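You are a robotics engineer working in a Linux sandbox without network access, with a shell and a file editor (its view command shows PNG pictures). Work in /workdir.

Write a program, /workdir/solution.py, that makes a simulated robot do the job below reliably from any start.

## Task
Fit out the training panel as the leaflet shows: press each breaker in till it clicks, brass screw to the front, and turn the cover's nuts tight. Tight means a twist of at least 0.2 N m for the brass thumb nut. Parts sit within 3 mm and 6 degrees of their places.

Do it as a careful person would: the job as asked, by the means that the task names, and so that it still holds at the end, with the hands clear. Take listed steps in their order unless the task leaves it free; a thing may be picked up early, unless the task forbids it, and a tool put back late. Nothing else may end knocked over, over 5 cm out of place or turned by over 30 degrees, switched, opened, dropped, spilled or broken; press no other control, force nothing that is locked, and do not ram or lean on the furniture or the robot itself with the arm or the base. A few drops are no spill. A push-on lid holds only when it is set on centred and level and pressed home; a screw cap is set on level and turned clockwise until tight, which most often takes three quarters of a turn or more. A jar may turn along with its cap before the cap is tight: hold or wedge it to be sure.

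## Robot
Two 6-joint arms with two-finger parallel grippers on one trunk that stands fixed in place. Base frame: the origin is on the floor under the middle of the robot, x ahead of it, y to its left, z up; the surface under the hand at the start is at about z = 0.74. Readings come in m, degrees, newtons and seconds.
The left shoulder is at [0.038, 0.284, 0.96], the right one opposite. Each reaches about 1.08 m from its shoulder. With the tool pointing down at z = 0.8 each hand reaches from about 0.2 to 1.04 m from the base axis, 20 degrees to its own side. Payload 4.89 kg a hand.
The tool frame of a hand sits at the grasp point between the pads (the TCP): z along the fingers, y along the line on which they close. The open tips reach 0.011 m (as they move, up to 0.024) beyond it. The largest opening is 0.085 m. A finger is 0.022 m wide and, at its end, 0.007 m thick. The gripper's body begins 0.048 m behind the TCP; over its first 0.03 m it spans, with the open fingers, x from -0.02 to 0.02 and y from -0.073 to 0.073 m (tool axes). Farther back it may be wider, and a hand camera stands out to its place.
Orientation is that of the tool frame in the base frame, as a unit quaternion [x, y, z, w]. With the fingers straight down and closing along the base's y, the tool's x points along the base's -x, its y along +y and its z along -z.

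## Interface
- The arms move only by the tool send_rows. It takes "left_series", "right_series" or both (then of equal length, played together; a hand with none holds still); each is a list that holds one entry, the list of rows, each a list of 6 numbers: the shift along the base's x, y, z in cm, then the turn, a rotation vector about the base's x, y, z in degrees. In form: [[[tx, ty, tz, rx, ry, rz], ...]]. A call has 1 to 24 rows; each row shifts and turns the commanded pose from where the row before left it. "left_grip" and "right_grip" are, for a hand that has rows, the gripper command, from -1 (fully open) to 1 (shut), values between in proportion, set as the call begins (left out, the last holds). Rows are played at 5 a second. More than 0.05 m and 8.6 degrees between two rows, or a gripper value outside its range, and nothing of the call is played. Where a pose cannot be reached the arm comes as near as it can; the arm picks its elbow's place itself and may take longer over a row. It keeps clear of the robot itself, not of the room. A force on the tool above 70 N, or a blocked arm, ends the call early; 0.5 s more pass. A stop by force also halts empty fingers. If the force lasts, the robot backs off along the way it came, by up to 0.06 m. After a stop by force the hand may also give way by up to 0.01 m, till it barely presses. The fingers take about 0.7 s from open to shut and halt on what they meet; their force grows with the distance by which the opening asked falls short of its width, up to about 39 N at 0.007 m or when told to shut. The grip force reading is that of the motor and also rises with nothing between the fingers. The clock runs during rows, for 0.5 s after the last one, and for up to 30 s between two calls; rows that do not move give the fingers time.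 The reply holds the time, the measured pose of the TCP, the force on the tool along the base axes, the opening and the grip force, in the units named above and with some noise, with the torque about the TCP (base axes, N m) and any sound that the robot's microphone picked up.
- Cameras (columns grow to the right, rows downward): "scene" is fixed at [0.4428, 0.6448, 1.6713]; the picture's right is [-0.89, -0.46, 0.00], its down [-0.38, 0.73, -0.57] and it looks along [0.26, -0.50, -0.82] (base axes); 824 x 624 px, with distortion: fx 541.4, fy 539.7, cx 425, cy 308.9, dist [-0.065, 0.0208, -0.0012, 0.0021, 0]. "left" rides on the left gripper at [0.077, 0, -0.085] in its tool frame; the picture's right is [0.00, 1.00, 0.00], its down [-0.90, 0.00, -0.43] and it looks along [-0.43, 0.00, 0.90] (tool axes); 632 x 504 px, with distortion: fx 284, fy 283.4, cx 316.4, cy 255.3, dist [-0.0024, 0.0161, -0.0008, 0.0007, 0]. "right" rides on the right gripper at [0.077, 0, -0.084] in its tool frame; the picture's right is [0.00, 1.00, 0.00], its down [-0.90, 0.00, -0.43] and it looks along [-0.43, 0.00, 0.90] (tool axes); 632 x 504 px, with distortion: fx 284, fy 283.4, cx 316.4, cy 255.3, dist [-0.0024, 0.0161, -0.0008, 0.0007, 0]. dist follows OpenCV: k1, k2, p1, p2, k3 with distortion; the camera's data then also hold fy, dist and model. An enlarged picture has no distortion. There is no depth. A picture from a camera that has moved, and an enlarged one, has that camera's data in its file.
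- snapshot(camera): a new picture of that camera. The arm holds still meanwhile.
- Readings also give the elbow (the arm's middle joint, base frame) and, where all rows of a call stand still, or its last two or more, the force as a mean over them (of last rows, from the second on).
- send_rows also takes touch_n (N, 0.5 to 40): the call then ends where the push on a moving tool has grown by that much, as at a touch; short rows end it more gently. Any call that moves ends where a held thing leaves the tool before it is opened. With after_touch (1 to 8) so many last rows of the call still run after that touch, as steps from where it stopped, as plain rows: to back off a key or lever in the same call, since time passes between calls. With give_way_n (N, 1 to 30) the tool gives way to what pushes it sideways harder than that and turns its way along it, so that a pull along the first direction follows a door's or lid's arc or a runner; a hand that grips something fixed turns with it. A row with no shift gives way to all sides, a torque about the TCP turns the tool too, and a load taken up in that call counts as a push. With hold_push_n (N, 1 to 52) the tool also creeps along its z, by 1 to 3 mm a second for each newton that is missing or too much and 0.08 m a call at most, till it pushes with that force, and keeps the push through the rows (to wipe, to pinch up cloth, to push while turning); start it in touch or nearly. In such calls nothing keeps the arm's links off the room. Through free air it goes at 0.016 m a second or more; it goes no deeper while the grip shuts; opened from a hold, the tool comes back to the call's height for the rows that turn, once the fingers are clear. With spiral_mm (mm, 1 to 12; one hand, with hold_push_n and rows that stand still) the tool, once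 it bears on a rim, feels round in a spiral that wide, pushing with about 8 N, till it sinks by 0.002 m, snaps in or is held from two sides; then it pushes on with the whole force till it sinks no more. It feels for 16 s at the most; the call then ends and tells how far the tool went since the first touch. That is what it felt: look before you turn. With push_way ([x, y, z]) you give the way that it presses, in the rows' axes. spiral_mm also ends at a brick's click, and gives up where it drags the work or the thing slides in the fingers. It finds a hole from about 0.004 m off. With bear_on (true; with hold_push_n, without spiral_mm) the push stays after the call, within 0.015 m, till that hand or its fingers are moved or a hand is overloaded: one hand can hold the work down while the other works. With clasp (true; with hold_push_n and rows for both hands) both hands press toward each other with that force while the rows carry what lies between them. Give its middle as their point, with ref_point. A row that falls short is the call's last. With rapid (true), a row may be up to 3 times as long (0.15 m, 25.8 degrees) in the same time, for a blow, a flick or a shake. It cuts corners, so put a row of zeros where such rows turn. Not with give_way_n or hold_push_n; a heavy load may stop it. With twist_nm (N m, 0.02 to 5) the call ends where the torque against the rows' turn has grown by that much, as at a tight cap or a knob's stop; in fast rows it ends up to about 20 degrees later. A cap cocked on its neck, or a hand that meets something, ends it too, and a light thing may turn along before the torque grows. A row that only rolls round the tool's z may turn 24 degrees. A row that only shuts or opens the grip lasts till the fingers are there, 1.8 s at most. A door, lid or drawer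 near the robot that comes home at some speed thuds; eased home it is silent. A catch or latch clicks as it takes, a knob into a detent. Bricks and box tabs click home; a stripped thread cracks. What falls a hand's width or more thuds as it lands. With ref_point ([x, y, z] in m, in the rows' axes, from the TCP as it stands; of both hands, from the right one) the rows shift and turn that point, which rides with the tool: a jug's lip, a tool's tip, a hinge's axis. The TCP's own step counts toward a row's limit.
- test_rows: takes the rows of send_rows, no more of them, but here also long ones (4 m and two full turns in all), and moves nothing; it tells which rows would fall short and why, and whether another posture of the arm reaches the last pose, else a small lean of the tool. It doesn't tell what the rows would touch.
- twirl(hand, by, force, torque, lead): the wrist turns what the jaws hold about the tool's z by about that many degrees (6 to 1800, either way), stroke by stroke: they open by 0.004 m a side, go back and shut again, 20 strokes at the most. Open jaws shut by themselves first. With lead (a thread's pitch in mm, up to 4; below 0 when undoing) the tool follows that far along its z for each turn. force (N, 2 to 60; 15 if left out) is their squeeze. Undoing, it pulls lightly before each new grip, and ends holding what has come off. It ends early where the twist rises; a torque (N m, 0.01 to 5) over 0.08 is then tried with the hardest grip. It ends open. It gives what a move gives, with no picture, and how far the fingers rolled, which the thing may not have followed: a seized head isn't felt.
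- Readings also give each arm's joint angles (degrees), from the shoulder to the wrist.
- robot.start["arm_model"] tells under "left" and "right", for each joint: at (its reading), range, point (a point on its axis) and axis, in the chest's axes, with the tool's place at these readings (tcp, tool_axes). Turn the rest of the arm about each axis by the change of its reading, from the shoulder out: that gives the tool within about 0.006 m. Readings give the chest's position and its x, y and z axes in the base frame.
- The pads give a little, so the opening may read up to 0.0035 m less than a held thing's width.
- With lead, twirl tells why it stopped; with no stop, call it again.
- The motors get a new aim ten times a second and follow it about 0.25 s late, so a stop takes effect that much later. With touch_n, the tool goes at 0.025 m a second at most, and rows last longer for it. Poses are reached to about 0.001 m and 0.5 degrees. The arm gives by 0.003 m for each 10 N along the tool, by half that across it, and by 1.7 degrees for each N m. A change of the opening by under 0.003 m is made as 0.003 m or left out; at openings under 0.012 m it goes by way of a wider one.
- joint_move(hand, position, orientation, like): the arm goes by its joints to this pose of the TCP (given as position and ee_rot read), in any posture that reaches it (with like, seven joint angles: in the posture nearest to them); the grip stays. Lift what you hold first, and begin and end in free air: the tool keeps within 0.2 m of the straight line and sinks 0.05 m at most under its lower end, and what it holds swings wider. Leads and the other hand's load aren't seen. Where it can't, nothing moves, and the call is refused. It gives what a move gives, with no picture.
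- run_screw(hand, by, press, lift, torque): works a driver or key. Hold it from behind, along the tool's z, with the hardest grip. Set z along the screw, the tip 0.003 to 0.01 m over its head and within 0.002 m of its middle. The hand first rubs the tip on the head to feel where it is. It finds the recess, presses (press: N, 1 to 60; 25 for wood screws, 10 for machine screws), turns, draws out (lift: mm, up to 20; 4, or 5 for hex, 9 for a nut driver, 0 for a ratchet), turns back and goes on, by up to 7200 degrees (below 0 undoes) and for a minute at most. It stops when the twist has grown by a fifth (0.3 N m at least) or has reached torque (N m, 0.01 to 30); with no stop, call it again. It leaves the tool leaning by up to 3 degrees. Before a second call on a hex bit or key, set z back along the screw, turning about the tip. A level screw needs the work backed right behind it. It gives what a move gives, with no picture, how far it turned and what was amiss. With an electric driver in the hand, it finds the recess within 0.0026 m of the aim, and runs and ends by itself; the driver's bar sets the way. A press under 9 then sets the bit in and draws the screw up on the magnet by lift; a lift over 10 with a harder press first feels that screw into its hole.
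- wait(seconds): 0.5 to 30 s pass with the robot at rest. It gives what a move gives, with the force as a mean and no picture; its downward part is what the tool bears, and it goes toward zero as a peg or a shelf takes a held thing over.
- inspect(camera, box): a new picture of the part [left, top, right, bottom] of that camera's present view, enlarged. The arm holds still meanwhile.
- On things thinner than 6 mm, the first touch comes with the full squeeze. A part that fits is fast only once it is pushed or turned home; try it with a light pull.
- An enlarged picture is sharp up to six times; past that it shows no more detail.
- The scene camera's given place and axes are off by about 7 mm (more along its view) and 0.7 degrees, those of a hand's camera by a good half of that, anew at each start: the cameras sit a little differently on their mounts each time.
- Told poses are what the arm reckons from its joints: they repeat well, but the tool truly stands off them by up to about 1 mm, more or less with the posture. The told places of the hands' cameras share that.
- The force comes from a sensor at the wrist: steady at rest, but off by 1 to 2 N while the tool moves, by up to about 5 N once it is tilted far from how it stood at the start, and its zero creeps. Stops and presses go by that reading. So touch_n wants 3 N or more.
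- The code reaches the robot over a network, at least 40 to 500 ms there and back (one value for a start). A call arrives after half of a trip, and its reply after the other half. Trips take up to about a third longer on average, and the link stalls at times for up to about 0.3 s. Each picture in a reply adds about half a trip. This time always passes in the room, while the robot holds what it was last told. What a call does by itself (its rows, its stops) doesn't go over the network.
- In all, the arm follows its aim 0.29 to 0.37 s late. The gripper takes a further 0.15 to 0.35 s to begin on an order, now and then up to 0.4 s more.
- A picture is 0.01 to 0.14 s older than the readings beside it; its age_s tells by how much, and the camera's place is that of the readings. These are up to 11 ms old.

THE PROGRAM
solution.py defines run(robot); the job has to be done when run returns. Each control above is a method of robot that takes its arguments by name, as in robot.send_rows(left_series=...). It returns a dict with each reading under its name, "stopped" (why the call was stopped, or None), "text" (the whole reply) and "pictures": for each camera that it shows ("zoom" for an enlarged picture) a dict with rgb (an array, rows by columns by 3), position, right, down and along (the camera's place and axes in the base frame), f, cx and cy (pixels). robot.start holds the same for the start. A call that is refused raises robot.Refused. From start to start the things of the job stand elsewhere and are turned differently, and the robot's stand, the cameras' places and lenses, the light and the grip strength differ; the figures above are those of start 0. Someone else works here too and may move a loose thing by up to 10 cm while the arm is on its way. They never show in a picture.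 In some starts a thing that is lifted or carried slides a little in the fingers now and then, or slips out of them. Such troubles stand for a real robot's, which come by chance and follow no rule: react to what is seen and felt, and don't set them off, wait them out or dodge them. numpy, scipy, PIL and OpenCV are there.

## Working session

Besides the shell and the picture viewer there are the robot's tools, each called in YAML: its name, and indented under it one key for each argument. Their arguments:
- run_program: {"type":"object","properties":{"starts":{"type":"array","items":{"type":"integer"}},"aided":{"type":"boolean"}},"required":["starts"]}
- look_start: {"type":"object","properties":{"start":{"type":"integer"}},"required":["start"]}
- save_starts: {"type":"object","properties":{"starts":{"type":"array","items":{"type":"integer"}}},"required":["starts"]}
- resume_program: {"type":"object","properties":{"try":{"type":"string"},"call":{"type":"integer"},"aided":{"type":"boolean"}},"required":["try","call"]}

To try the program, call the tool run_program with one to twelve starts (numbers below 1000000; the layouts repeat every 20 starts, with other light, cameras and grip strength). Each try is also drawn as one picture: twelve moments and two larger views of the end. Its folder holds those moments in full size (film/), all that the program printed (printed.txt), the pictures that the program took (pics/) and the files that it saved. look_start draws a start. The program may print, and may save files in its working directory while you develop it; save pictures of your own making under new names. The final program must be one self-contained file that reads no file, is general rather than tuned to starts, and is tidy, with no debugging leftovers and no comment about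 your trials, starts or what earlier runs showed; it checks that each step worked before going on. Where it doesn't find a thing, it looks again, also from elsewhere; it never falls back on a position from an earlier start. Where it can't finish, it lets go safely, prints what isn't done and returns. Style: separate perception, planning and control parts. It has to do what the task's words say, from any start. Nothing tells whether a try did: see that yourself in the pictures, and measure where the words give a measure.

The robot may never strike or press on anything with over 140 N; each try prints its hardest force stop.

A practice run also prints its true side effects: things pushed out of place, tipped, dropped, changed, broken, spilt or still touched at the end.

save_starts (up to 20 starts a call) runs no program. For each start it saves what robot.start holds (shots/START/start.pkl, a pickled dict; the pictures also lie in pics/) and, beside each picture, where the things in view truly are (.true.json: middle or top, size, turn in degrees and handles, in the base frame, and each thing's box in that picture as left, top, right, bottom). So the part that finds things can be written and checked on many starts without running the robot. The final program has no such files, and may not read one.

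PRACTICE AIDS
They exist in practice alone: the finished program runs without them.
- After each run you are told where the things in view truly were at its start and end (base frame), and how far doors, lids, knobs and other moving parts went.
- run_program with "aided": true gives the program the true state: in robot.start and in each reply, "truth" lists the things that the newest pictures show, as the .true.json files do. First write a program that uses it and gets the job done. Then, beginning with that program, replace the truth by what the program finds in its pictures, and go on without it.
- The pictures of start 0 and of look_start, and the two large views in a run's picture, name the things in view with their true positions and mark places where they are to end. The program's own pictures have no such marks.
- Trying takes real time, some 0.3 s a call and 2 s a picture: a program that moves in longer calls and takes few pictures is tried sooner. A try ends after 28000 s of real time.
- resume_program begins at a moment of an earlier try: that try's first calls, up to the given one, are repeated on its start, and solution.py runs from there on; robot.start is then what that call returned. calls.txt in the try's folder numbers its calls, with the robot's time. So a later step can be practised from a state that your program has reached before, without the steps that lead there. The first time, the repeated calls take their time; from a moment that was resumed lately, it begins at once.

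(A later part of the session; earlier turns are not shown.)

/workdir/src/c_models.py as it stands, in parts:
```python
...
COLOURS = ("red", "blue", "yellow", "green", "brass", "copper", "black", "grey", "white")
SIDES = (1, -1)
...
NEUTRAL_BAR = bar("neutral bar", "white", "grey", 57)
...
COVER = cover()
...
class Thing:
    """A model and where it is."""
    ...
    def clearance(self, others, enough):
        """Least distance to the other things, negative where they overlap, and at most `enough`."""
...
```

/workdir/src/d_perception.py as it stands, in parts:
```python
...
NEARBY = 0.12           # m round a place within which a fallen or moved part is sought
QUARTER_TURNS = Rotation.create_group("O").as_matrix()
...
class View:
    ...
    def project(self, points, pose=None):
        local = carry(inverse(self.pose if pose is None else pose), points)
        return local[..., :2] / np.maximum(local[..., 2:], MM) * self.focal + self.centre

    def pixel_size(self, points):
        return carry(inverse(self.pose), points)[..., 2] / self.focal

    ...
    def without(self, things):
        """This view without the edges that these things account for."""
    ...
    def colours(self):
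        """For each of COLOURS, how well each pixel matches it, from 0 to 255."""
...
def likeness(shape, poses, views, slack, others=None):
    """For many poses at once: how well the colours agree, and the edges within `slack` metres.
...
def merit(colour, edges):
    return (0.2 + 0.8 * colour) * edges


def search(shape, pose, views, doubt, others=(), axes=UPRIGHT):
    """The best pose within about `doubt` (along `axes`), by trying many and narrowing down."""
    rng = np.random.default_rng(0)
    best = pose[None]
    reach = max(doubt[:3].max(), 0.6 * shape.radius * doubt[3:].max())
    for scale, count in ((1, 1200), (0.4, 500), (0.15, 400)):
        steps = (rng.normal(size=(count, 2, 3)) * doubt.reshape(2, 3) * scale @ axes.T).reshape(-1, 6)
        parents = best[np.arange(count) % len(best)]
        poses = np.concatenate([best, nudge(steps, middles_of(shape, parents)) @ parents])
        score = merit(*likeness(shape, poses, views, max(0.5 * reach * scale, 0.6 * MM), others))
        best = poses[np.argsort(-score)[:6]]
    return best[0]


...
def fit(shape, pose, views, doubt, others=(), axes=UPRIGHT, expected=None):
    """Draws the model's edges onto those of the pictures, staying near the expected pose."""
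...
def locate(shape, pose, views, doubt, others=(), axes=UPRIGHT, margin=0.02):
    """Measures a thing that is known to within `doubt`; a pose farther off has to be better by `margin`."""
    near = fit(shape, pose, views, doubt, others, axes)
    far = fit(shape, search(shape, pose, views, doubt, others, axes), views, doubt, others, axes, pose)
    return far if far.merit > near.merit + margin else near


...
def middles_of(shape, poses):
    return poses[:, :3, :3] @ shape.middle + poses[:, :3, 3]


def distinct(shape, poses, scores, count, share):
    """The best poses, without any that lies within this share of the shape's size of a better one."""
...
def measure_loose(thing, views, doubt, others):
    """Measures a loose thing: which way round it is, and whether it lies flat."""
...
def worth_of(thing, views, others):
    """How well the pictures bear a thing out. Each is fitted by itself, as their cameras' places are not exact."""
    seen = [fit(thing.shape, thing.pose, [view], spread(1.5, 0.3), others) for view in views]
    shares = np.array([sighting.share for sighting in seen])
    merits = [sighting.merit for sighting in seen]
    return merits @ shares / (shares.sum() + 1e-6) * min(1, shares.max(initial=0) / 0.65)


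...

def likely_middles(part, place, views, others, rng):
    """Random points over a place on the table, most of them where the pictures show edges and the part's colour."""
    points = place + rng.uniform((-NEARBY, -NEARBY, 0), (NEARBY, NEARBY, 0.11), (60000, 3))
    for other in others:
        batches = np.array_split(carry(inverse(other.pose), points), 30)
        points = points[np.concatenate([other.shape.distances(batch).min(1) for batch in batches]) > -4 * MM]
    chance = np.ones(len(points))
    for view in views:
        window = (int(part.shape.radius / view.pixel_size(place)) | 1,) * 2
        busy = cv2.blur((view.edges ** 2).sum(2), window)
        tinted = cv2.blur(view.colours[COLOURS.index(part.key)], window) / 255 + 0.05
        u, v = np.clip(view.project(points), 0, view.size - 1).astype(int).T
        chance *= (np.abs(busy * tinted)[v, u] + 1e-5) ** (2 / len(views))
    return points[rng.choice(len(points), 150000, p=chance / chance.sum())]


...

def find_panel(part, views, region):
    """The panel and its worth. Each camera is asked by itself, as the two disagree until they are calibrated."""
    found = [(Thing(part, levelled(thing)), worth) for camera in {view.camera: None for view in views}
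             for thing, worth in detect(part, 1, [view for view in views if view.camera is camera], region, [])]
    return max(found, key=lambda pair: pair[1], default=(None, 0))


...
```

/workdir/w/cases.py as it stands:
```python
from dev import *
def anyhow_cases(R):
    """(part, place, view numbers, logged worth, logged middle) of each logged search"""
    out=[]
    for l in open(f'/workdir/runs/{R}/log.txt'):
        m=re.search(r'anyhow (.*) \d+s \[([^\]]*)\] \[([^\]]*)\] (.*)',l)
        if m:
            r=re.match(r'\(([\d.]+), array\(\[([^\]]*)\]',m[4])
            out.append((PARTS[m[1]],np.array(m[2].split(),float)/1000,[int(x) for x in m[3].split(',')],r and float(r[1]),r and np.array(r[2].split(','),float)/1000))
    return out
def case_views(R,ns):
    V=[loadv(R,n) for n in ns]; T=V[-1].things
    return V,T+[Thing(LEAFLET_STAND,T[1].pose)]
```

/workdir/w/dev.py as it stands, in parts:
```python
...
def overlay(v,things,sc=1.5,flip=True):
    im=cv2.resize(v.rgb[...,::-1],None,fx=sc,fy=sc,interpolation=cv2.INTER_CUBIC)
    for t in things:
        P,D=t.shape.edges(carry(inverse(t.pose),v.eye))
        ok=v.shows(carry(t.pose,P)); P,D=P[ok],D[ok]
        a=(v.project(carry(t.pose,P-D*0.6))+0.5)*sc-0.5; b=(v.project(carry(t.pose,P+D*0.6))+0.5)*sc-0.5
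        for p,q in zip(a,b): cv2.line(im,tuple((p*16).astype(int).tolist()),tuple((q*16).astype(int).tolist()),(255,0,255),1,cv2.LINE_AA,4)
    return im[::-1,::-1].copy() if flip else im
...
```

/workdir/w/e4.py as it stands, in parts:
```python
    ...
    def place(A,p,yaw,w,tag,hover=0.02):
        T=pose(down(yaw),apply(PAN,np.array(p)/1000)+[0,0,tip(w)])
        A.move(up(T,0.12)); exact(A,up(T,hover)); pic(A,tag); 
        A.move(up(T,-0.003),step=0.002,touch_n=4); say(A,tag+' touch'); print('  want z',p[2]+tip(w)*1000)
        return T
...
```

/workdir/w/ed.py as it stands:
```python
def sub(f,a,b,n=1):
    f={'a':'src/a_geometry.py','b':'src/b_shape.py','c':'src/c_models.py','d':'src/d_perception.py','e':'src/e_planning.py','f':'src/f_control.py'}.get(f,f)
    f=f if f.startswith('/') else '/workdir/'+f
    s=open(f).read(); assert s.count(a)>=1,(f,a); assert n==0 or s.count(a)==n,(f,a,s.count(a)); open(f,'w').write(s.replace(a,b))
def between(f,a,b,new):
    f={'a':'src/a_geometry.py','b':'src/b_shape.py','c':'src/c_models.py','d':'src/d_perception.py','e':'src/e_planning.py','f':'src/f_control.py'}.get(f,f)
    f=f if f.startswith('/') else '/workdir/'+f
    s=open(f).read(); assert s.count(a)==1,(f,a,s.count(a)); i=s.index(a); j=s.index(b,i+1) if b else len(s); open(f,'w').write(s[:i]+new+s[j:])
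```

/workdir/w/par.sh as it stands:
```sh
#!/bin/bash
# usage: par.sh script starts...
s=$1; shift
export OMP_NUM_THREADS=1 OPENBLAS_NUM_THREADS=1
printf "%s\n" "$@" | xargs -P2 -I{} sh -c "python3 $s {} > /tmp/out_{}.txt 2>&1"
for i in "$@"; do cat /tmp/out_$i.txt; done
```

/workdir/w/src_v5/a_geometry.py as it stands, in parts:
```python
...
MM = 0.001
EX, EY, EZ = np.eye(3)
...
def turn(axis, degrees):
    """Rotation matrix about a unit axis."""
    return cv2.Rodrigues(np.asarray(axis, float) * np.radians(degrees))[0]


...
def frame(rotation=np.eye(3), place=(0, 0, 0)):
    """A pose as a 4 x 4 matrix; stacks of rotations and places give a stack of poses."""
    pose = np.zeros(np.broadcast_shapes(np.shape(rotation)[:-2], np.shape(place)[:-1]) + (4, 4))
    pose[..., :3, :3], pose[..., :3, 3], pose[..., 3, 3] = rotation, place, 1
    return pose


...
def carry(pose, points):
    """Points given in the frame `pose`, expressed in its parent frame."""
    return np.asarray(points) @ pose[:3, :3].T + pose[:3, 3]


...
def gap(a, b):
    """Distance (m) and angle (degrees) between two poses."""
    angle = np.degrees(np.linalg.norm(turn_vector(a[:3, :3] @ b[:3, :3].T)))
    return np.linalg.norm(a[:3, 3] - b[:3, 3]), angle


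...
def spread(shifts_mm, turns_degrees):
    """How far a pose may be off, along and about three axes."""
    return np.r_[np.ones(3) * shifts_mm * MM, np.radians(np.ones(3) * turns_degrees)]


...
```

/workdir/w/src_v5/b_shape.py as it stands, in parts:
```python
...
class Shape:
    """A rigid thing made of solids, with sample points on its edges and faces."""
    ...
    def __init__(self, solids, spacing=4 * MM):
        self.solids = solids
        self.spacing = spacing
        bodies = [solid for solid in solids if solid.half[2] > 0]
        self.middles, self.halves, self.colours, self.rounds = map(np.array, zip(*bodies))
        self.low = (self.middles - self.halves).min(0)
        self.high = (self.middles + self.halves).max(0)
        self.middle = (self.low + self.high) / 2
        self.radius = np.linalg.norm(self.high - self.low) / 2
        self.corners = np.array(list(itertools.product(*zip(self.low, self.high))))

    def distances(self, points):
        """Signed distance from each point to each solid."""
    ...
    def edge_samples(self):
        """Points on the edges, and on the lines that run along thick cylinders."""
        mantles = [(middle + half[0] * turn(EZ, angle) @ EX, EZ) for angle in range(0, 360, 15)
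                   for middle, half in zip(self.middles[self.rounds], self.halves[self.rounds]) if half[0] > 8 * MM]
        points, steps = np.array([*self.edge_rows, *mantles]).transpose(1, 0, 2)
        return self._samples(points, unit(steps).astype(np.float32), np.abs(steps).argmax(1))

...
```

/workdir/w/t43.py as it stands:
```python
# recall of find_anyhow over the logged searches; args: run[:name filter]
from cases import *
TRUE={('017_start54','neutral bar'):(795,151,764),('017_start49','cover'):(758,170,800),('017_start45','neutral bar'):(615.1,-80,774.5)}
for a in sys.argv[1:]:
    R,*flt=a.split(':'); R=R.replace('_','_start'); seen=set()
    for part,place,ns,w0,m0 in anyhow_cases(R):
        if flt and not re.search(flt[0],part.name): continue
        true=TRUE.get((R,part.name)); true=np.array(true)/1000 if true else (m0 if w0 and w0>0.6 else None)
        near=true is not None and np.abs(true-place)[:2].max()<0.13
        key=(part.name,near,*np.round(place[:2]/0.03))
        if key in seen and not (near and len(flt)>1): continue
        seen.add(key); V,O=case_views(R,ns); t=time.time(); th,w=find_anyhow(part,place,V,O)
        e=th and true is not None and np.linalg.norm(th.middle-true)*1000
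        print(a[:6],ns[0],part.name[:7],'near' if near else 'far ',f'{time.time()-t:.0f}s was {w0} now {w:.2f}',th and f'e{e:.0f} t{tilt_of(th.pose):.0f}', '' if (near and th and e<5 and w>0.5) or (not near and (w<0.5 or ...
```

```bash
cd /workdir/w; python3 - <<'EOF'
from ed import *
between('d','def likely_middles(','def find_panel(','''class Relief:
    """The least and the greatest height at which a fallen part can be borne, round a place on the table."""

    CELL, CELLS = 2 * MM, 400
    CORNERS = np.array(list(itertools.product(SIDES, repeat=3)))

    def __init__(self, place, others):
        self.place = place
        heights = np.full((self.CELLS, self.CELLS), place[2], np.float32)
        for other in others:
            for middle, half in zip(other.shape.middles, other.shape.halves):
                corners = carry(other.pose, middle + half * self.CORNERS)
                outline = cv2.convexHull(np.stack(self.cells(corners)[::-1], 1))
                heights = np.maximum(heights, cv2.fillConvexPoly(np.zeros_like(heights), outline, corners[:, 2].max()))
        self.least = cv2.erode(heights, np.ones((5, 5)))
        self.most = np.maximum(cv2.dilate(heights, np.ones((5, 5))), float(place[2] + 0.02))

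    def cells(self, points):
        return tuple(np.int32(np.clip((points[..., k] - self.place[k]) / self.CELL + self.CELLS / 2, 0, self.CELLS - 1))
                     for k in (0, 1))

    def limits(self, shape, rotations, middles):
        """For each pose, the height of the middle below which it would sink in, and above which it would tip."""
        offsets = (shape.edge_samples.points - shape.middle).astype(np.float32) @ np.float32(rotations).swapaxes(1, 2)
        cells = self.cells(offsets + np.float32(middles)[:, None])
        borne = self.most[cells] - offsets[..., 2]
        halves = [np.where(side * offsets[..., k] > -4 * MM, borne, 0).max(1) for side in SIDES for k in (0, 1)]
        return (self.least[cells] - offsets[..., 2]).max(1), np.min(halves, axis=0) + 0.06 * shape.radius

    def settle(self, shape, rotations, middles):
        """Those of the poses that can rest, each moved up or down till it does."""
        batches = np.array_split(np.arange(len(middles)), 1 + len(middles) // 2000)
        low, high = np.concatenate([self.limits(shape, rotations[batch], middles[batch]) for batch in batches], axis=1)
        middles = np.c_[middles[:, :2], np.clip(middles[:, 2], low, high)]
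        return frame(rotations, middles - rotations @ shape.middle)[low < high]

    def bears(self, thing):
        low, high = self.limits(thing.shape, thing.pose[None, :3, :3], thing.middle[None])
        return low[0] - 5 * MM < thing.middle[2] < high[0] + 5 * MM


def likely_middles(part, relief, views, rng):
    """Random points over a place on the table, most of them where the pictures show edges and the part's colour."""
    points = relief.place + rng.uniform((-NEARBY, -NEARBY, 0), (NEARBY, NEARBY, 0.11), (60000, 3))
    cells = relief.cells(points)
    chance = 1.0 * (points[:, 2] > relief.least[cells])
    for view in views:
        window = (int(part.shape.radius / view.pixel_size(relief.place)) | 1,) * 2
        busy = cv2.blur((view.edges ** 2).sum(2), window)
        tinted = cv2.blur(view.colours[COLOURS.index(part.key)], window) / 255 + 0.05
        u, v = np.clip(view.project(points), 0, view.size - 1).astype(int).T
        chance *= (np.abs(busy * tinted)[v, u] + 1e-5) ** (2 / len(views))
    return points[rng.choice(len(points), 180000, p=chance / chance.sum())]


def evidence(shape, poses, views, slack):
    """The merits of poses, less for those that show little detail from above, as these fit almost anything."""
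    detail = shape.edge_samples.seen.mean(1)[np.argmax(poses[:, 2, :3] @ Shape.SIGHT_LINES.T, axis=1)]
    batches = np.array_split(poses, 1 + len(poses) // 2000)
    return np.concatenate([merit(*likeness(shape, batch, views, slack)) for batch in batches]) * np.sqrt(detail)


def likely_poses(part, relief, views):
    """The best poses of a part that may lie anyhow near a place on the table, bred from many random ones."""
    shape, rng = part.shape, np.random.default_rng(0)
    middles = likely_middles(part, relief, views, rng)
    resting = np.array([turn(EZ, yaw) @ rest for rest in part.rests for yaw in range(0, 360, 3)])
    tips = rng.normal(size=(len(middles), 3)) * rng.choice([0, 0.25, 0.25, 2], (len(middles), 1)) * shape.slimness
    poses = relief.settle(shape, rng.choice(resting, len(tips)) @ Rotation.from_rotvec(tips).as_matrix(), middles)
    for count, share in zip((200, 100, 60, 40, 20), 0.12 * 0.7 ** np.arange(5)):
        best = distinct(shape, poses, evidence(shape, poses, views, share * shape.radius), count, 2 * share + 0.1)
        parents = np.repeat(best, 240, axis=0)
        shifts, turns = rng.normal(size=(2, len(parents), 3)) * share
        rotations = parents[:, :3, :3] @ Rotation.from_rotvec(turns * shape.slimness).as_matrix()
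        rotations[::3] = rotations[::3] @ rng.choice(QUARTER_TURNS, len(rotations[::3]))
        poses = np.r_[best, relief.settle(shape, rotations, middles_of(shape, parents) + 0.8 * shape.radius * shifts)]
    return best


def find_anyhow(part, place, views, others):
    """A part that lies in any pose near a place on the table, and its worth."""
    shape, relief, rated = part.shape, Relief(place, others), []
    bare, doubt = [view.without(others) for view in views], spread(2, 2.5 * shape.slimness)
    for pose in likely_poses(part, relief, bare):
        pose = search(shape, pose, bare, doubt, others, pose[:3, :3])
        thing = Thing(part, fit(shape, pose, views, 1.5 * doubt, others, pose[:3, :3]).pose)
        if relief.bears(thing) and thing.clearance(others, 0) > -5.5 * MM:
            worth = worth_of(thing, views, others)
            rated.append((worth * evidence(shape, thing.pose[None], bare, 1.2 * MM)[0], thing))
    if not rated:
        return None, 0
    _, thing = max(rated, key=lambda pair: pair[0])
    thing.pose = measure_loose(thing, views, spread(1.5, 1.5), others).pose
    return thing, worth_of(thing, views, others)


''')
sub('b','''        self.corners = np.array(list(itertools.product(*zip(self.low, self.high))))
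''','''        self.corners = np.array(list(itertools.product(*zip(self.low, self.high))))
        self.slimness = self.radius / np.sqrt(self.radius ** 2 - (self.high - self.middle) ** 2)    # about each axis
''')
sub('d','''    reach = max(doubt[:3].max(), 0.6 * shape.radius * doubt[3:].max())''','''    reach = max(doubt[:3].max(), 0.6 * shape.radius * np.median(doubt[3:]))''')
EOF
./par.sh t43.py 017_54:neutral 017_49:cover 017_45:neutral 017_46:neutral 017_56:neutral
```

```text
017_54 31 neutral near 21s was None now 0.63 e0 t69 
017_54 39 neutral far  19s was None now 0.31 e721 t94 
017_54 47 neutral far  19s was 0.36 now 0.40 e34 t65 
017_54 51 neutral near 18s was 0.42 now 0.40 e19 t68 <<<<
017_54 71 neutral far  17s was 0.23 now 0.23 e280 t90 
017_54 107 neutral far  16s was 0.24 now 0.31 e283 t166 
017_54 139 neutral far  15s was 0.18 now 0.19 e551 t69 
017_54 166 neutral far  15s was 0.25 now 0.25 e280 t86 
017_54 191 neutral far  15s was 0.25 now 0.25 e280 t85 
017_49 118 cover near 15s was 0.27 now 0.32 e37 t149 <<<<
017_49 126 cover far  16s was 0.28 now 0.26 e101 t147 
017_49 130 cover near 14s was 0.15 now 0.80 e1 t26 
017_45 31 neutral near 15s was 0.47 now 0.79 e0 t0 
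017_45 35 neutral far  17s was None now 0.27 e218 t88 
017_45 43 neutral far  16s was 0.76 now 0.76 e0 t0 
017_46 31 neutral near 18s was 0.73 now 0.73 e0 t90 
017_46 52 neutral near 16s was 0.64 now 0.65 e0 t0 
017_56 31 neutral near 18s was 0.81 now 0.81 e0 t18 
```

```bash
cd /workdir/w; cat > t44.py <<'EOF'
from cases import *
def dbg(R,n,part,pose):
    place,ns=[(c[1],c[2]) for c in anyhow_cases(R) if c[2][0]==n][0]; V,O=case_views(R,ns); S=part.shape
    pose=locate(S,pose,V,spread(3,3),O).pose
    th=Thing(part,pose); rel=Relief(place,O); bare=[v.without(O) for v in V]
    print(n,'worth',worth_of(th,V,O),'limits',np.array(rel.limits(S,pose[None,:3,:3],th.middle[None])).ravel(),th.middle,'ev',[evidence(S,pose[None],bare,share*S.radius).round(2) for share in 0.12*0.7**np.arange(5)])
    for v in V: print('   ',np.array(fit(S,pose,[v],spread(1.5,0.3),O)[1:]))
    L=likely_poses(part,rel,bare); print(evidence(S,np.array(L),bare,0.03*S.radius)[:10],[round(gap(p,pose)[0]*1000) for p in L])
    return [overlay(v,[Thing(part,L[0])],1) for v in V[:3]]
V,O=case_views('017_start49',[130,131,132,133]); c=find_anyhow(COVER,np.array([670.6,168.4,740.7])/1000,V,O)[0].pose
ims=dbg('017_start49',118,COVER,c)+dbg('017_start54',51,NEUTRAL_BAR,pickle.load(open('k/bar54.pkl','rb')))
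ims=[cv2.resize(i,(632,504)) for i in ims]
cv2.imwrite('o.png',np.vstack([np.hstack(ims[k:k+3]) for k in range(0,len(ims),3)]))
EOF
python3 t44.py
```

```text
118 worth 0.7924883995879043 limits [0.822 0.824] [0.758 0.17  0.8  ] ev [array([0.4]), array([0.43]), array([0.48]), array([0.54]), array([0.57])]
    [0.814 0.837 0.924]
    [0.715 0.728 0.794]
    [0.852 0.869 0.955]
    [0.773 0.778 0.767]
[0.5   0.465 0.456 0.45  0.334 0.358 0.357 0.316 0.31  0.339] [13, 5, 10, 5, 27, 45, 87, 28, 54, 41, 69, 45, 30, 41, 28, 43, 23, 84, 65, 125]
51 worth 0.5760848374927918 limits [0.761 0.774] [0.795 0.151 0.764] ev [array([0.25]), array([0.23]), array([0.22]), array([0.22]), array([0.21])]
    [0.618 0.835 1.   ]
    [0.536 0.734 0.997]
    [0.594 0.68  0.951]
    [0.557 0.757 0.997]
[0.303 0.294 0.291 0.281 0.279 0.267 0.263 0.259 0.248 0.245] [27, 24, 29, 32, 26, 30, 10, 26, 25, 21, 17, 29, 22, 31, 13, 25, 27, 25, 8, 25]
```

View /workdir/w/o.png

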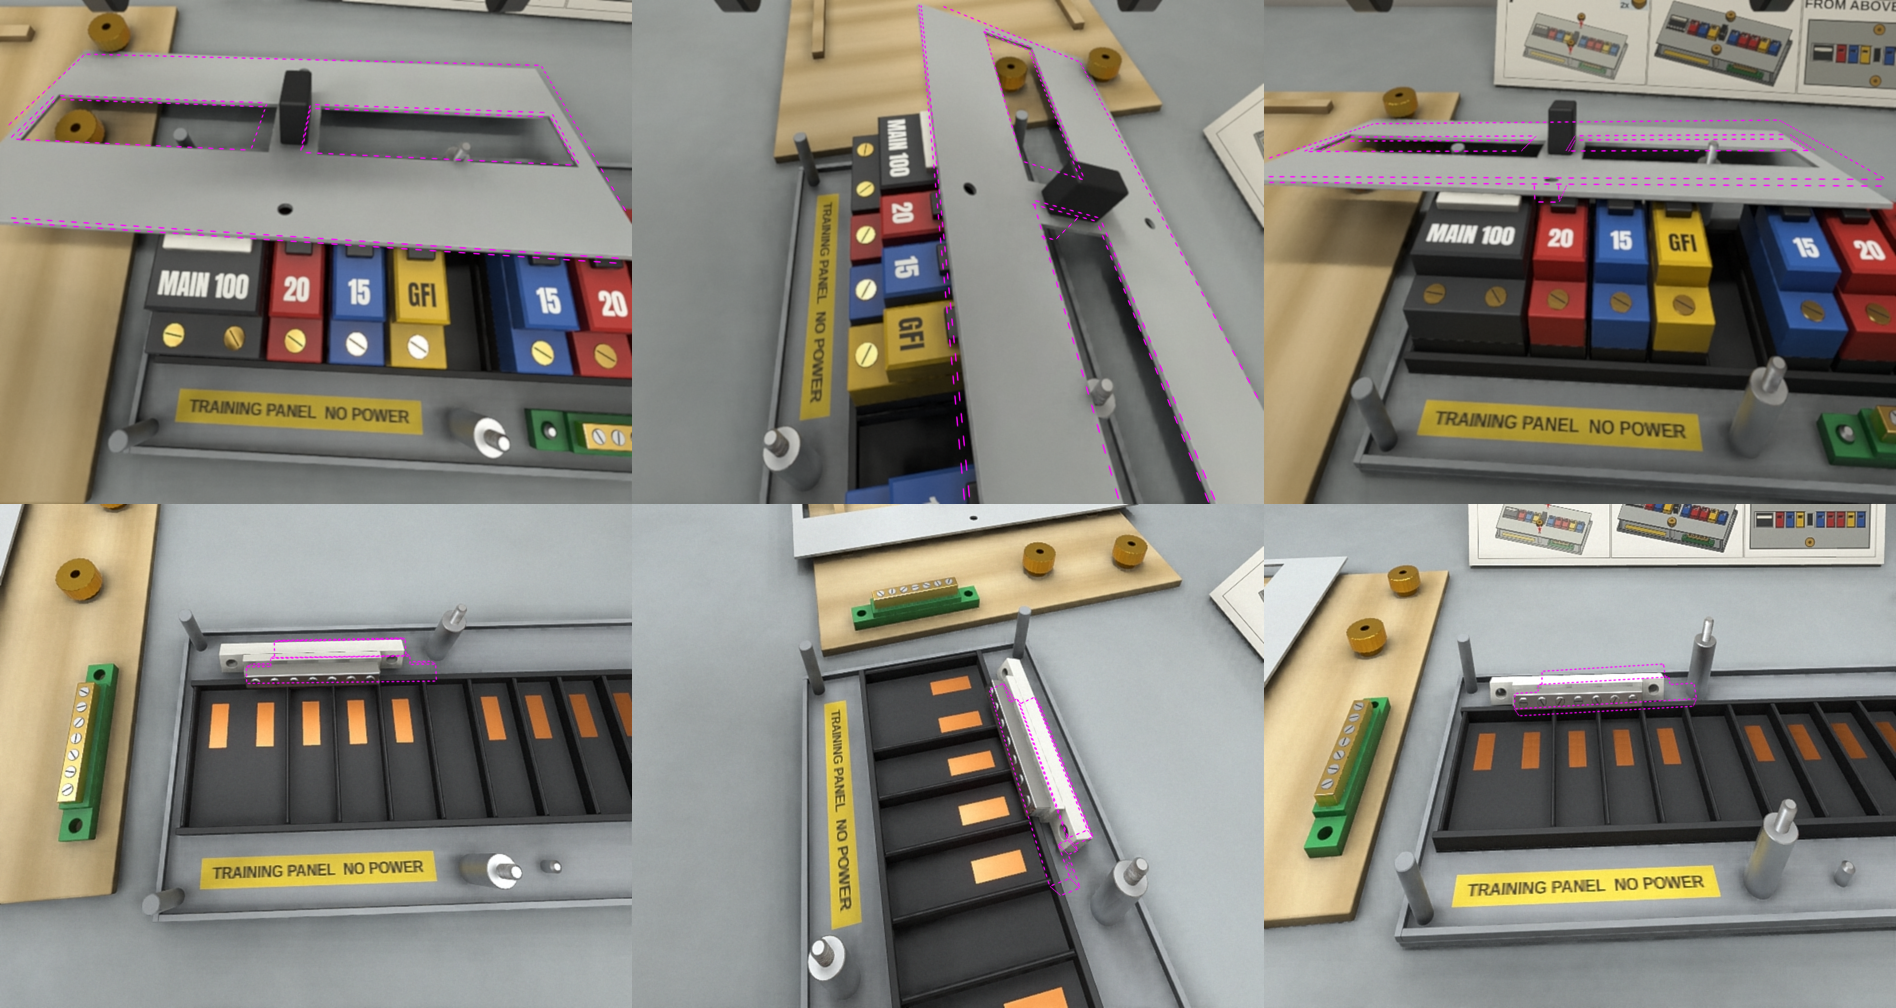

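```bash
cd /workdir && ls && ls w && wc -l src/*
```

```text
pics
runs
shots
solution.py
src
start0
w
a.png
b.png
ba.py
build.sh
calibrated.txt
cases.py
col.py
debug.py
dev.py
drops.py
e1.py
e2.py
e3.py
e4.py
e5.py
ed.py
inhand_011_start21.pkl
inhand_011_start26.pkl
inhand_011_start30.pkl
inhand_011_start35.pkl
k
layouts.txt
lib0.py
lib1.py
meas.py
meas2.py
meas3.py
mont.py
o.png
o0.png
o1.png
o10.png
o13.png
o14.png
o15.png
o16.png
o4.png
o5.png
o6.png
o_012_start23.png
o_012_start24.png
o_012_start25.png
o_012_start34.png
o_013_start43.png
o_013_start47.png
o_013_start52.png
par.sh
probe_hand.py
scene_0.png
scene_12.png
scene_16.png
scene_4.png
scene_8.png
show.py
src_v1
src_v2
src_v3
src_v4
src_v5
surveys.txt
t1.py
t10.py
t11.py
t12.py
t13.py
t14.py
t15.py
t16.py
t17.py
t18.py
t19.py
t2.py
t20.py
t21.py
t22.py
t23.py
t24.py
t25.py
t26.py
t27.py
t28.py
t29.py
t3.py
t30.py
t31.py
t32.py
t33.py
t34.py
t35.py
t36.py
t37.py
t38.py
t39.py
t4.py
t40.py
t41.py
t42.py
t43.py
t44.py
t5.py
t6.py
t7.py
t8.py
t9.py
  101 src/a_geometry.py
  165 src/b_shape.py
  179 src/c_models.py
  610 src/d_perception.py
  346 src/e_planning.py
  566 src/f_control.py
 1967 total
```

```bash
cd /workdir && cat src/a_geometry.py src/b_shape.py
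```

```text
"""Fits out the training panel: bars, breakers, cover and thumb nuts, as the leaflet shows.

Geometry and models   the things of the job, the gripper, and how each is held
Perception            finds and measures these models in the hand cameras' pictures
Planning              arm kinematics, clearance, routes, and the choice of grasps
Control               the arms' moves, the checked steps, and the job as a whole
"""
import contextlib
import copy
import itertools
from collections import namedtuple
from functools import cached_property, lru_cache

import cv2
import numpy as np
from scipy.optimize import least_squares
from scipy.spatial.transform import Rotation

MM = 0.001
EX, EY, EZ = np.eye(3)


# =============================================================================
# Geometry
# =============================================================================

def turn(axis, degrees):
    """Rotation matrix about a unit axis."""
    return cv2.Rodrigues(np.asarray(axis, float) * np.radians(degrees))[0]


def turn_vector(matrix):
    """Rotation vector of a matrix, in radians."""
    return Rotation.from_matrix(matrix).as_rotvec()


def frame(rotation=np.eye(3), place=(0, 0, 0)):
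    """A pose as a 4 x 4 matrix; stacks of rotations and places give a stack of poses."""
    pose = np.zeros(np.broadcast_shapes(np.shape(rotation)[:-2], np.shape(place)[:-1]) + (4, 4))
    pose[..., :3, :3], pose[..., :3, 3], pose[..., 3, 3] = rotation, place, 1
    return pose


def frame_from_axes(axes, place):
    return frame(Rotation.from_matrix(np.array(axes, float).T).as_matrix(), place)


def inverse(pose):
    return frame(pose[:3, :3].T, -pose[:3, :3].T @ pose[:3, 3])


def carry(pose, points):
    """Points given in the frame `pose`, expressed in its parent frame."""
    return np.asarray(points) @ pose[:3, :3].T + pose[:3, 3]


def shifted(pose, shift):
    return frame(pose[:3, :3], pose[:3, 3] + shift)


def nudge(step, pivot=np.zeros(3)):
    """The motion of a shift (step[:3]) and a turn about a pivot (step[3:], radians)."""
    rotation = Rotation.from_rotvec(step[..., 3:]).as_matrix()
    return frame(rotation, pivot - (rotation @ pivot[..., None])[..., 0] + step[..., :3])


def gap(a, b):
    """Distance (m) and angle (degrees) between two poses."""
    angle = np.degrees(np.linalg.norm(turn_vector(a[:3, :3] @ b[:3, :3].T)))
    return np.linalg.norm(a[:3, 3] - b[:3, 3]), angle


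def yaw_of(pose):
    return np.degrees(np.arctan2(pose[1, 0], pose[0, 0]))


def tilt_of(pose):
    return np.degrees(np.arccos(np.clip(pose[2, 2], -1, 1)))


def unit(vectors):
    return vectors / np.linalg.norm(vectors, axis=-1, keepdims=True)


def spread(shifts_mm, turns_degrees):
    """How far a pose may be off, along and about three axes."""
    return np.r_[np.ones(3) * shifts_mm * MM, np.radians(np.ones(3) * turns_degrees)]


def pointing_down(yaw, lean=0.0):
    """Tool orientation. At yaw 0 the camera is on the robot's side; a lean lowers it."""
    return turn(EZ, yaw) @ turn(EY, 180 - lean)


def directions(count):
    """Unit vectors spread evenly over the sphere."""
    k = np.arange(count) + 0.5
    z, angle = 1 - 2 * k / count, np.pi * (1 + 5 ** 0.5) * k
    return np.c_[np.sqrt(1 - z * z) * np.cos(angle), np.sqrt(1 - z * z) * np.sin(angle), z]


class Solid(namedtuple("Solid", "middle half colour round")):
    """A box, or the upright cylinder inside it. A flat one is a mark on a face."""

    def moved(self, shift):
        return self._replace(middle=self.middle + shift)

    def edge_rows(self, spacing):
        """Rows of: a point on an edge, a half step along it, and two directions across it."""
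        middle, half = self.middle, self.half
        if self.round:
            count = max(8, int(2 * np.pi * half[0] / spacing))
            for k, z in itertools.product(range(count), {-half[2], half[2]}):
                out = turn(EZ, 360 * k / count) @ EX
                yield middle + half[0] * out + z * EZ, np.cross(EZ, out) * 0.1 * half[0], out, EZ
            return
        for order in ((0, 1, 2), (1, 2, 0), (2, 0, 1)):
            (along, u, v), (length, du, dv) = np.eye(3)[list(order)], half[list(order)]
            count = int(round(2 * length / spacing))
            for k, a, b in itertools.product(range(count), {-du, du}, {-dv, dv}):
                point = middle + along * length * ((2 * k + 1) / count - 1) + a * u + b * v
                yield point, along * 0.7 * length / count, u, v

    def face_rows(self, spacing, rng):
        """Rows of: a random point just outside a face, and the face's normal."""
        areas = np.roll(self.half, 1) * np.roll(self.half, 2)
        count = int(8 * areas.sum() / spacing ** 2) + 8
        normals = np.eye(3)[rng.choice(3, count, p=areas / areas.sum())] * rng.choice(SIDES, (count, 1))
        points = np.where(normals, normals, rng.uniform(-0.8, 0.8, (count, 3)))
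        if self.round:
            points[:, :2] = unit(points[:, :2]) * np.abs(points[:, :2]).max(1, keepdims=True)
            normals = np.where(normals[:, 2:], normals, points * (1, 1, 0))
        return np.stack([self.middle + points * (self.half + 0.05 * MM), normals], 1)


def span(middle, half):
    return middle - half, middle + half


def box(x, y, z, colour, round_=False):
    """A solid from its ranges in mm."""
    low, high = np.array([x, y, z], float).T * MM
    return Solid((low + high) / 2, np.abs(high - low) / 2, colour, round_)


def cylinder(x, y, radius, z, colour):
    return box(span(x, radius), span(y, radius), z, colour, True)


# `detail` is a colour or an edge's direction; `seen` tells, per line of sight, how much each point counts.
Samples = namedtuple("Samples", "points detail seen")


class Shape:
    """A rigid thing made of solids, with sample points on its edges and faces."""

    SIGHT_LINES = directions(240)
    SAMPLE_COUNT = 110

    def __init__(self, solids, spacing=4 * MM):
        self.solids = solids
        self.spacing = spacing
        bodies = [solid for solid in solids if solid.half[2] > 0]
        self.middles, self.halves, self.colours, self.rounds = map(np.array, zip(*bodies))
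        self.low = (self.middles - self.halves).min(0)
        self.high = (self.middles + self.halves).max(0)
        self.middle = (self.low + self.high) / 2
        self.radius = np.linalg.norm(self.high - self.low) / 2
        self.corners = np.array(list(itertools.product(*zip(self.low, self.high))))
        self.slimness = self.radius / np.sqrt(self.radius ** 2 - (self.high - self.middle) ** 2)    # about each axis

    def distances(self, points):
        """Signed distance from each point to each solid."""
        offset = np.abs(points[:, None] - self.middles)
        over = offset - self.halves
        radial = np.hypot(offset[..., 0], offset[..., 1]) - self.halves[:, 0]
        over[:, self.rounds, 0] = radial[:, self.rounds]
        over[:, self.rounds, 1] = -1.0
        return np.linalg.norm(np.maximum(over, 0), axis=2) + np.minimum(over.max(2), 0)

    def hides(self, points, eye, margin=-0.2 * MM):
        """Which points have a solid between them and the eye (both in this shape's frame)."""
        start = points[:, None] - self.middles
        way = (eye - points)[:, None]
        way = np.where(np.abs(way) < 1e-9, 1e-9, way)
        halves = self.halves + margin
        first, second = (-halves - start) / way, (halves - start) / way
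        enter, leave = np.minimum(first, second).max(2), np.maximum(first, second).min(2)
        a = (way[..., :2] ** 2).sum(2)
        b = (start[..., :2] * way[..., :2]).sum(2)
        square = b * b - a * ((start[..., :2] ** 2).sum(2) - halves[:, 0] ** 2)
        root = np.sqrt(np.maximum(square, 0))
        enter = np.where(self.rounds, np.maximum(enter, (-b - root) / a), enter)
        leave = np.where(self.rounds, np.minimum(leave, (-b + root) / a), leave)
        return (np.minimum(leave, 1) > np.maximum(enter, 0) + 1e-9).any(1)

    def _colour_at(self, points):
        distance = self.distances(points)
        return np.where(distance.min(1) < 0, self.colours[distance.argmin(1)], "")

    @cached_property
    def edge_rows(self):
        """Points on all edges that show, each with a half step along its edge."""
        rows = []
        for solid in (solid for solid in self.solids if solid.colour != "text"):
            found = np.array(list(solid.edge_rows(self.spacing))).reshape(-1, 4, 3)
            if solid.half[2] > 0:
                point, _, u, v = found.transpose(1, 0, 2)
                around = np.array([self._colour_at(point + 0.1 * MM * (a * u + b * v))
                                   for a, b in itertools.product((1, -1), repeat=2)])
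                filled = (around != "").sum(0)
                flush = (filled == 2) & ((around == solid.colour).sum(0) == 2)
                found = found[(filled < 4) & ~flush]
            rows.append(found[:, :2])
        return np.concatenate(rows)

    def edges(self, eye):
        """The edge points that the eye sees, outlines of cylinders included."""
        rows = [self.edge_rows]
        for middle, half in zip(self.middles[self.rounds], self.halves[self.rounds]):
            to_eye = (eye - middle) * (1, 1, 0)
            cosine = half[0] / max(np.linalg.norm(to_eye), 1e-6)
            count = int(round(2 * half[2] / self.spacing))
            if cosine < 0.5 and count:
                heights = half[2] * ((2 * np.arange(count) + 1) / count - 1)
                steps = np.tile(EZ * 0.7 * half[2] / count, (count, 1))
                for sign in (1, -1):
                    out = turn(EZ, sign * np.degrees(np.arccos(cosine))) @ unit(to_eye)
                    rows.append(np.stack([middle + half[0] * out + np.outer(heights, EZ), steps], 1))
        rows = np.concatenate(rows)
        rows = rows[~self.hides(rows[:, 0], eye)]
        return rows[:, 0], rows[:, 1]

    def _samples(self, points, detail, groups, normals=None):
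        """A few of the points, small groups well represented, and how much each shows from where."""
        _, group, sizes = np.unique(groups, return_inverse=True, return_counts=True)
        chance = sizes[group] ** -0.5 * (1 if normals is None else 1 + 2 * (normals[:, 2] > 0.5))
        kept = np.random.default_rng(0).choice(len(points), min(self.SAMPLE_COUNT, len(points)),
                                               replace=False, p=chance / chance.sum())
        seen = np.array([~self.hides(points[kept], self.middle + line, -0.01 * MM) for line in self.SIGHT_LINES])
        if normals is not None:
            seen = seen * np.maximum(self.SIGHT_LINES @ normals[kept].T, 0)
        return Samples(points[kept].astype(np.float32), detail[kept], seen.astype(np.float32))

    @cached_property
    def edge_samples(self):
        """Points on the edges, and on the lines that run along thick cylinders."""
        mantles = [(middle + half[0] * turn(EZ, angle) @ EX, EZ) for angle in range(0, 360, 15)
                   for middle, half in zip(self.middles[self.rounds], self.halves[self.rounds]) if half[0] > 8 * MM]
        points, steps = np.array([*self.edge_rows, *mantles]).transpose(1, 0, 2)
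        return self._samples(points, unit(steps).astype(np.float32), np.abs(steps).argmax(1))

    @cached_property
    def face_samples(self):
        rng = np.random.default_rng(0)
        rows, colours = np.zeros((0, 2, 3)), np.zeros(0, int)
        for solid in self.solids:
            marked = (np.abs(rows[:, 0] - solid.middle) < solid.half + 0.1 * MM).all(1) & (solid.half[2] == 0)
            new = solid.face_rows(self.spacing / 2, rng)
            new = new[(self.distances(new[:, 0]).min(1) > 0) & (solid.colour in COLOURS)]
            new = new if solid.half[2] else new[new[:, 1, 2] > 0]
            rows = np.r_[rows[~marked], new]
            colours = np.r_[colours[~marked], [COLOURS.index(solid.colour) for _ in new]].astype(int)
        return self._samples(rows[:, 0], colours, colours, rows[:, 1])
```

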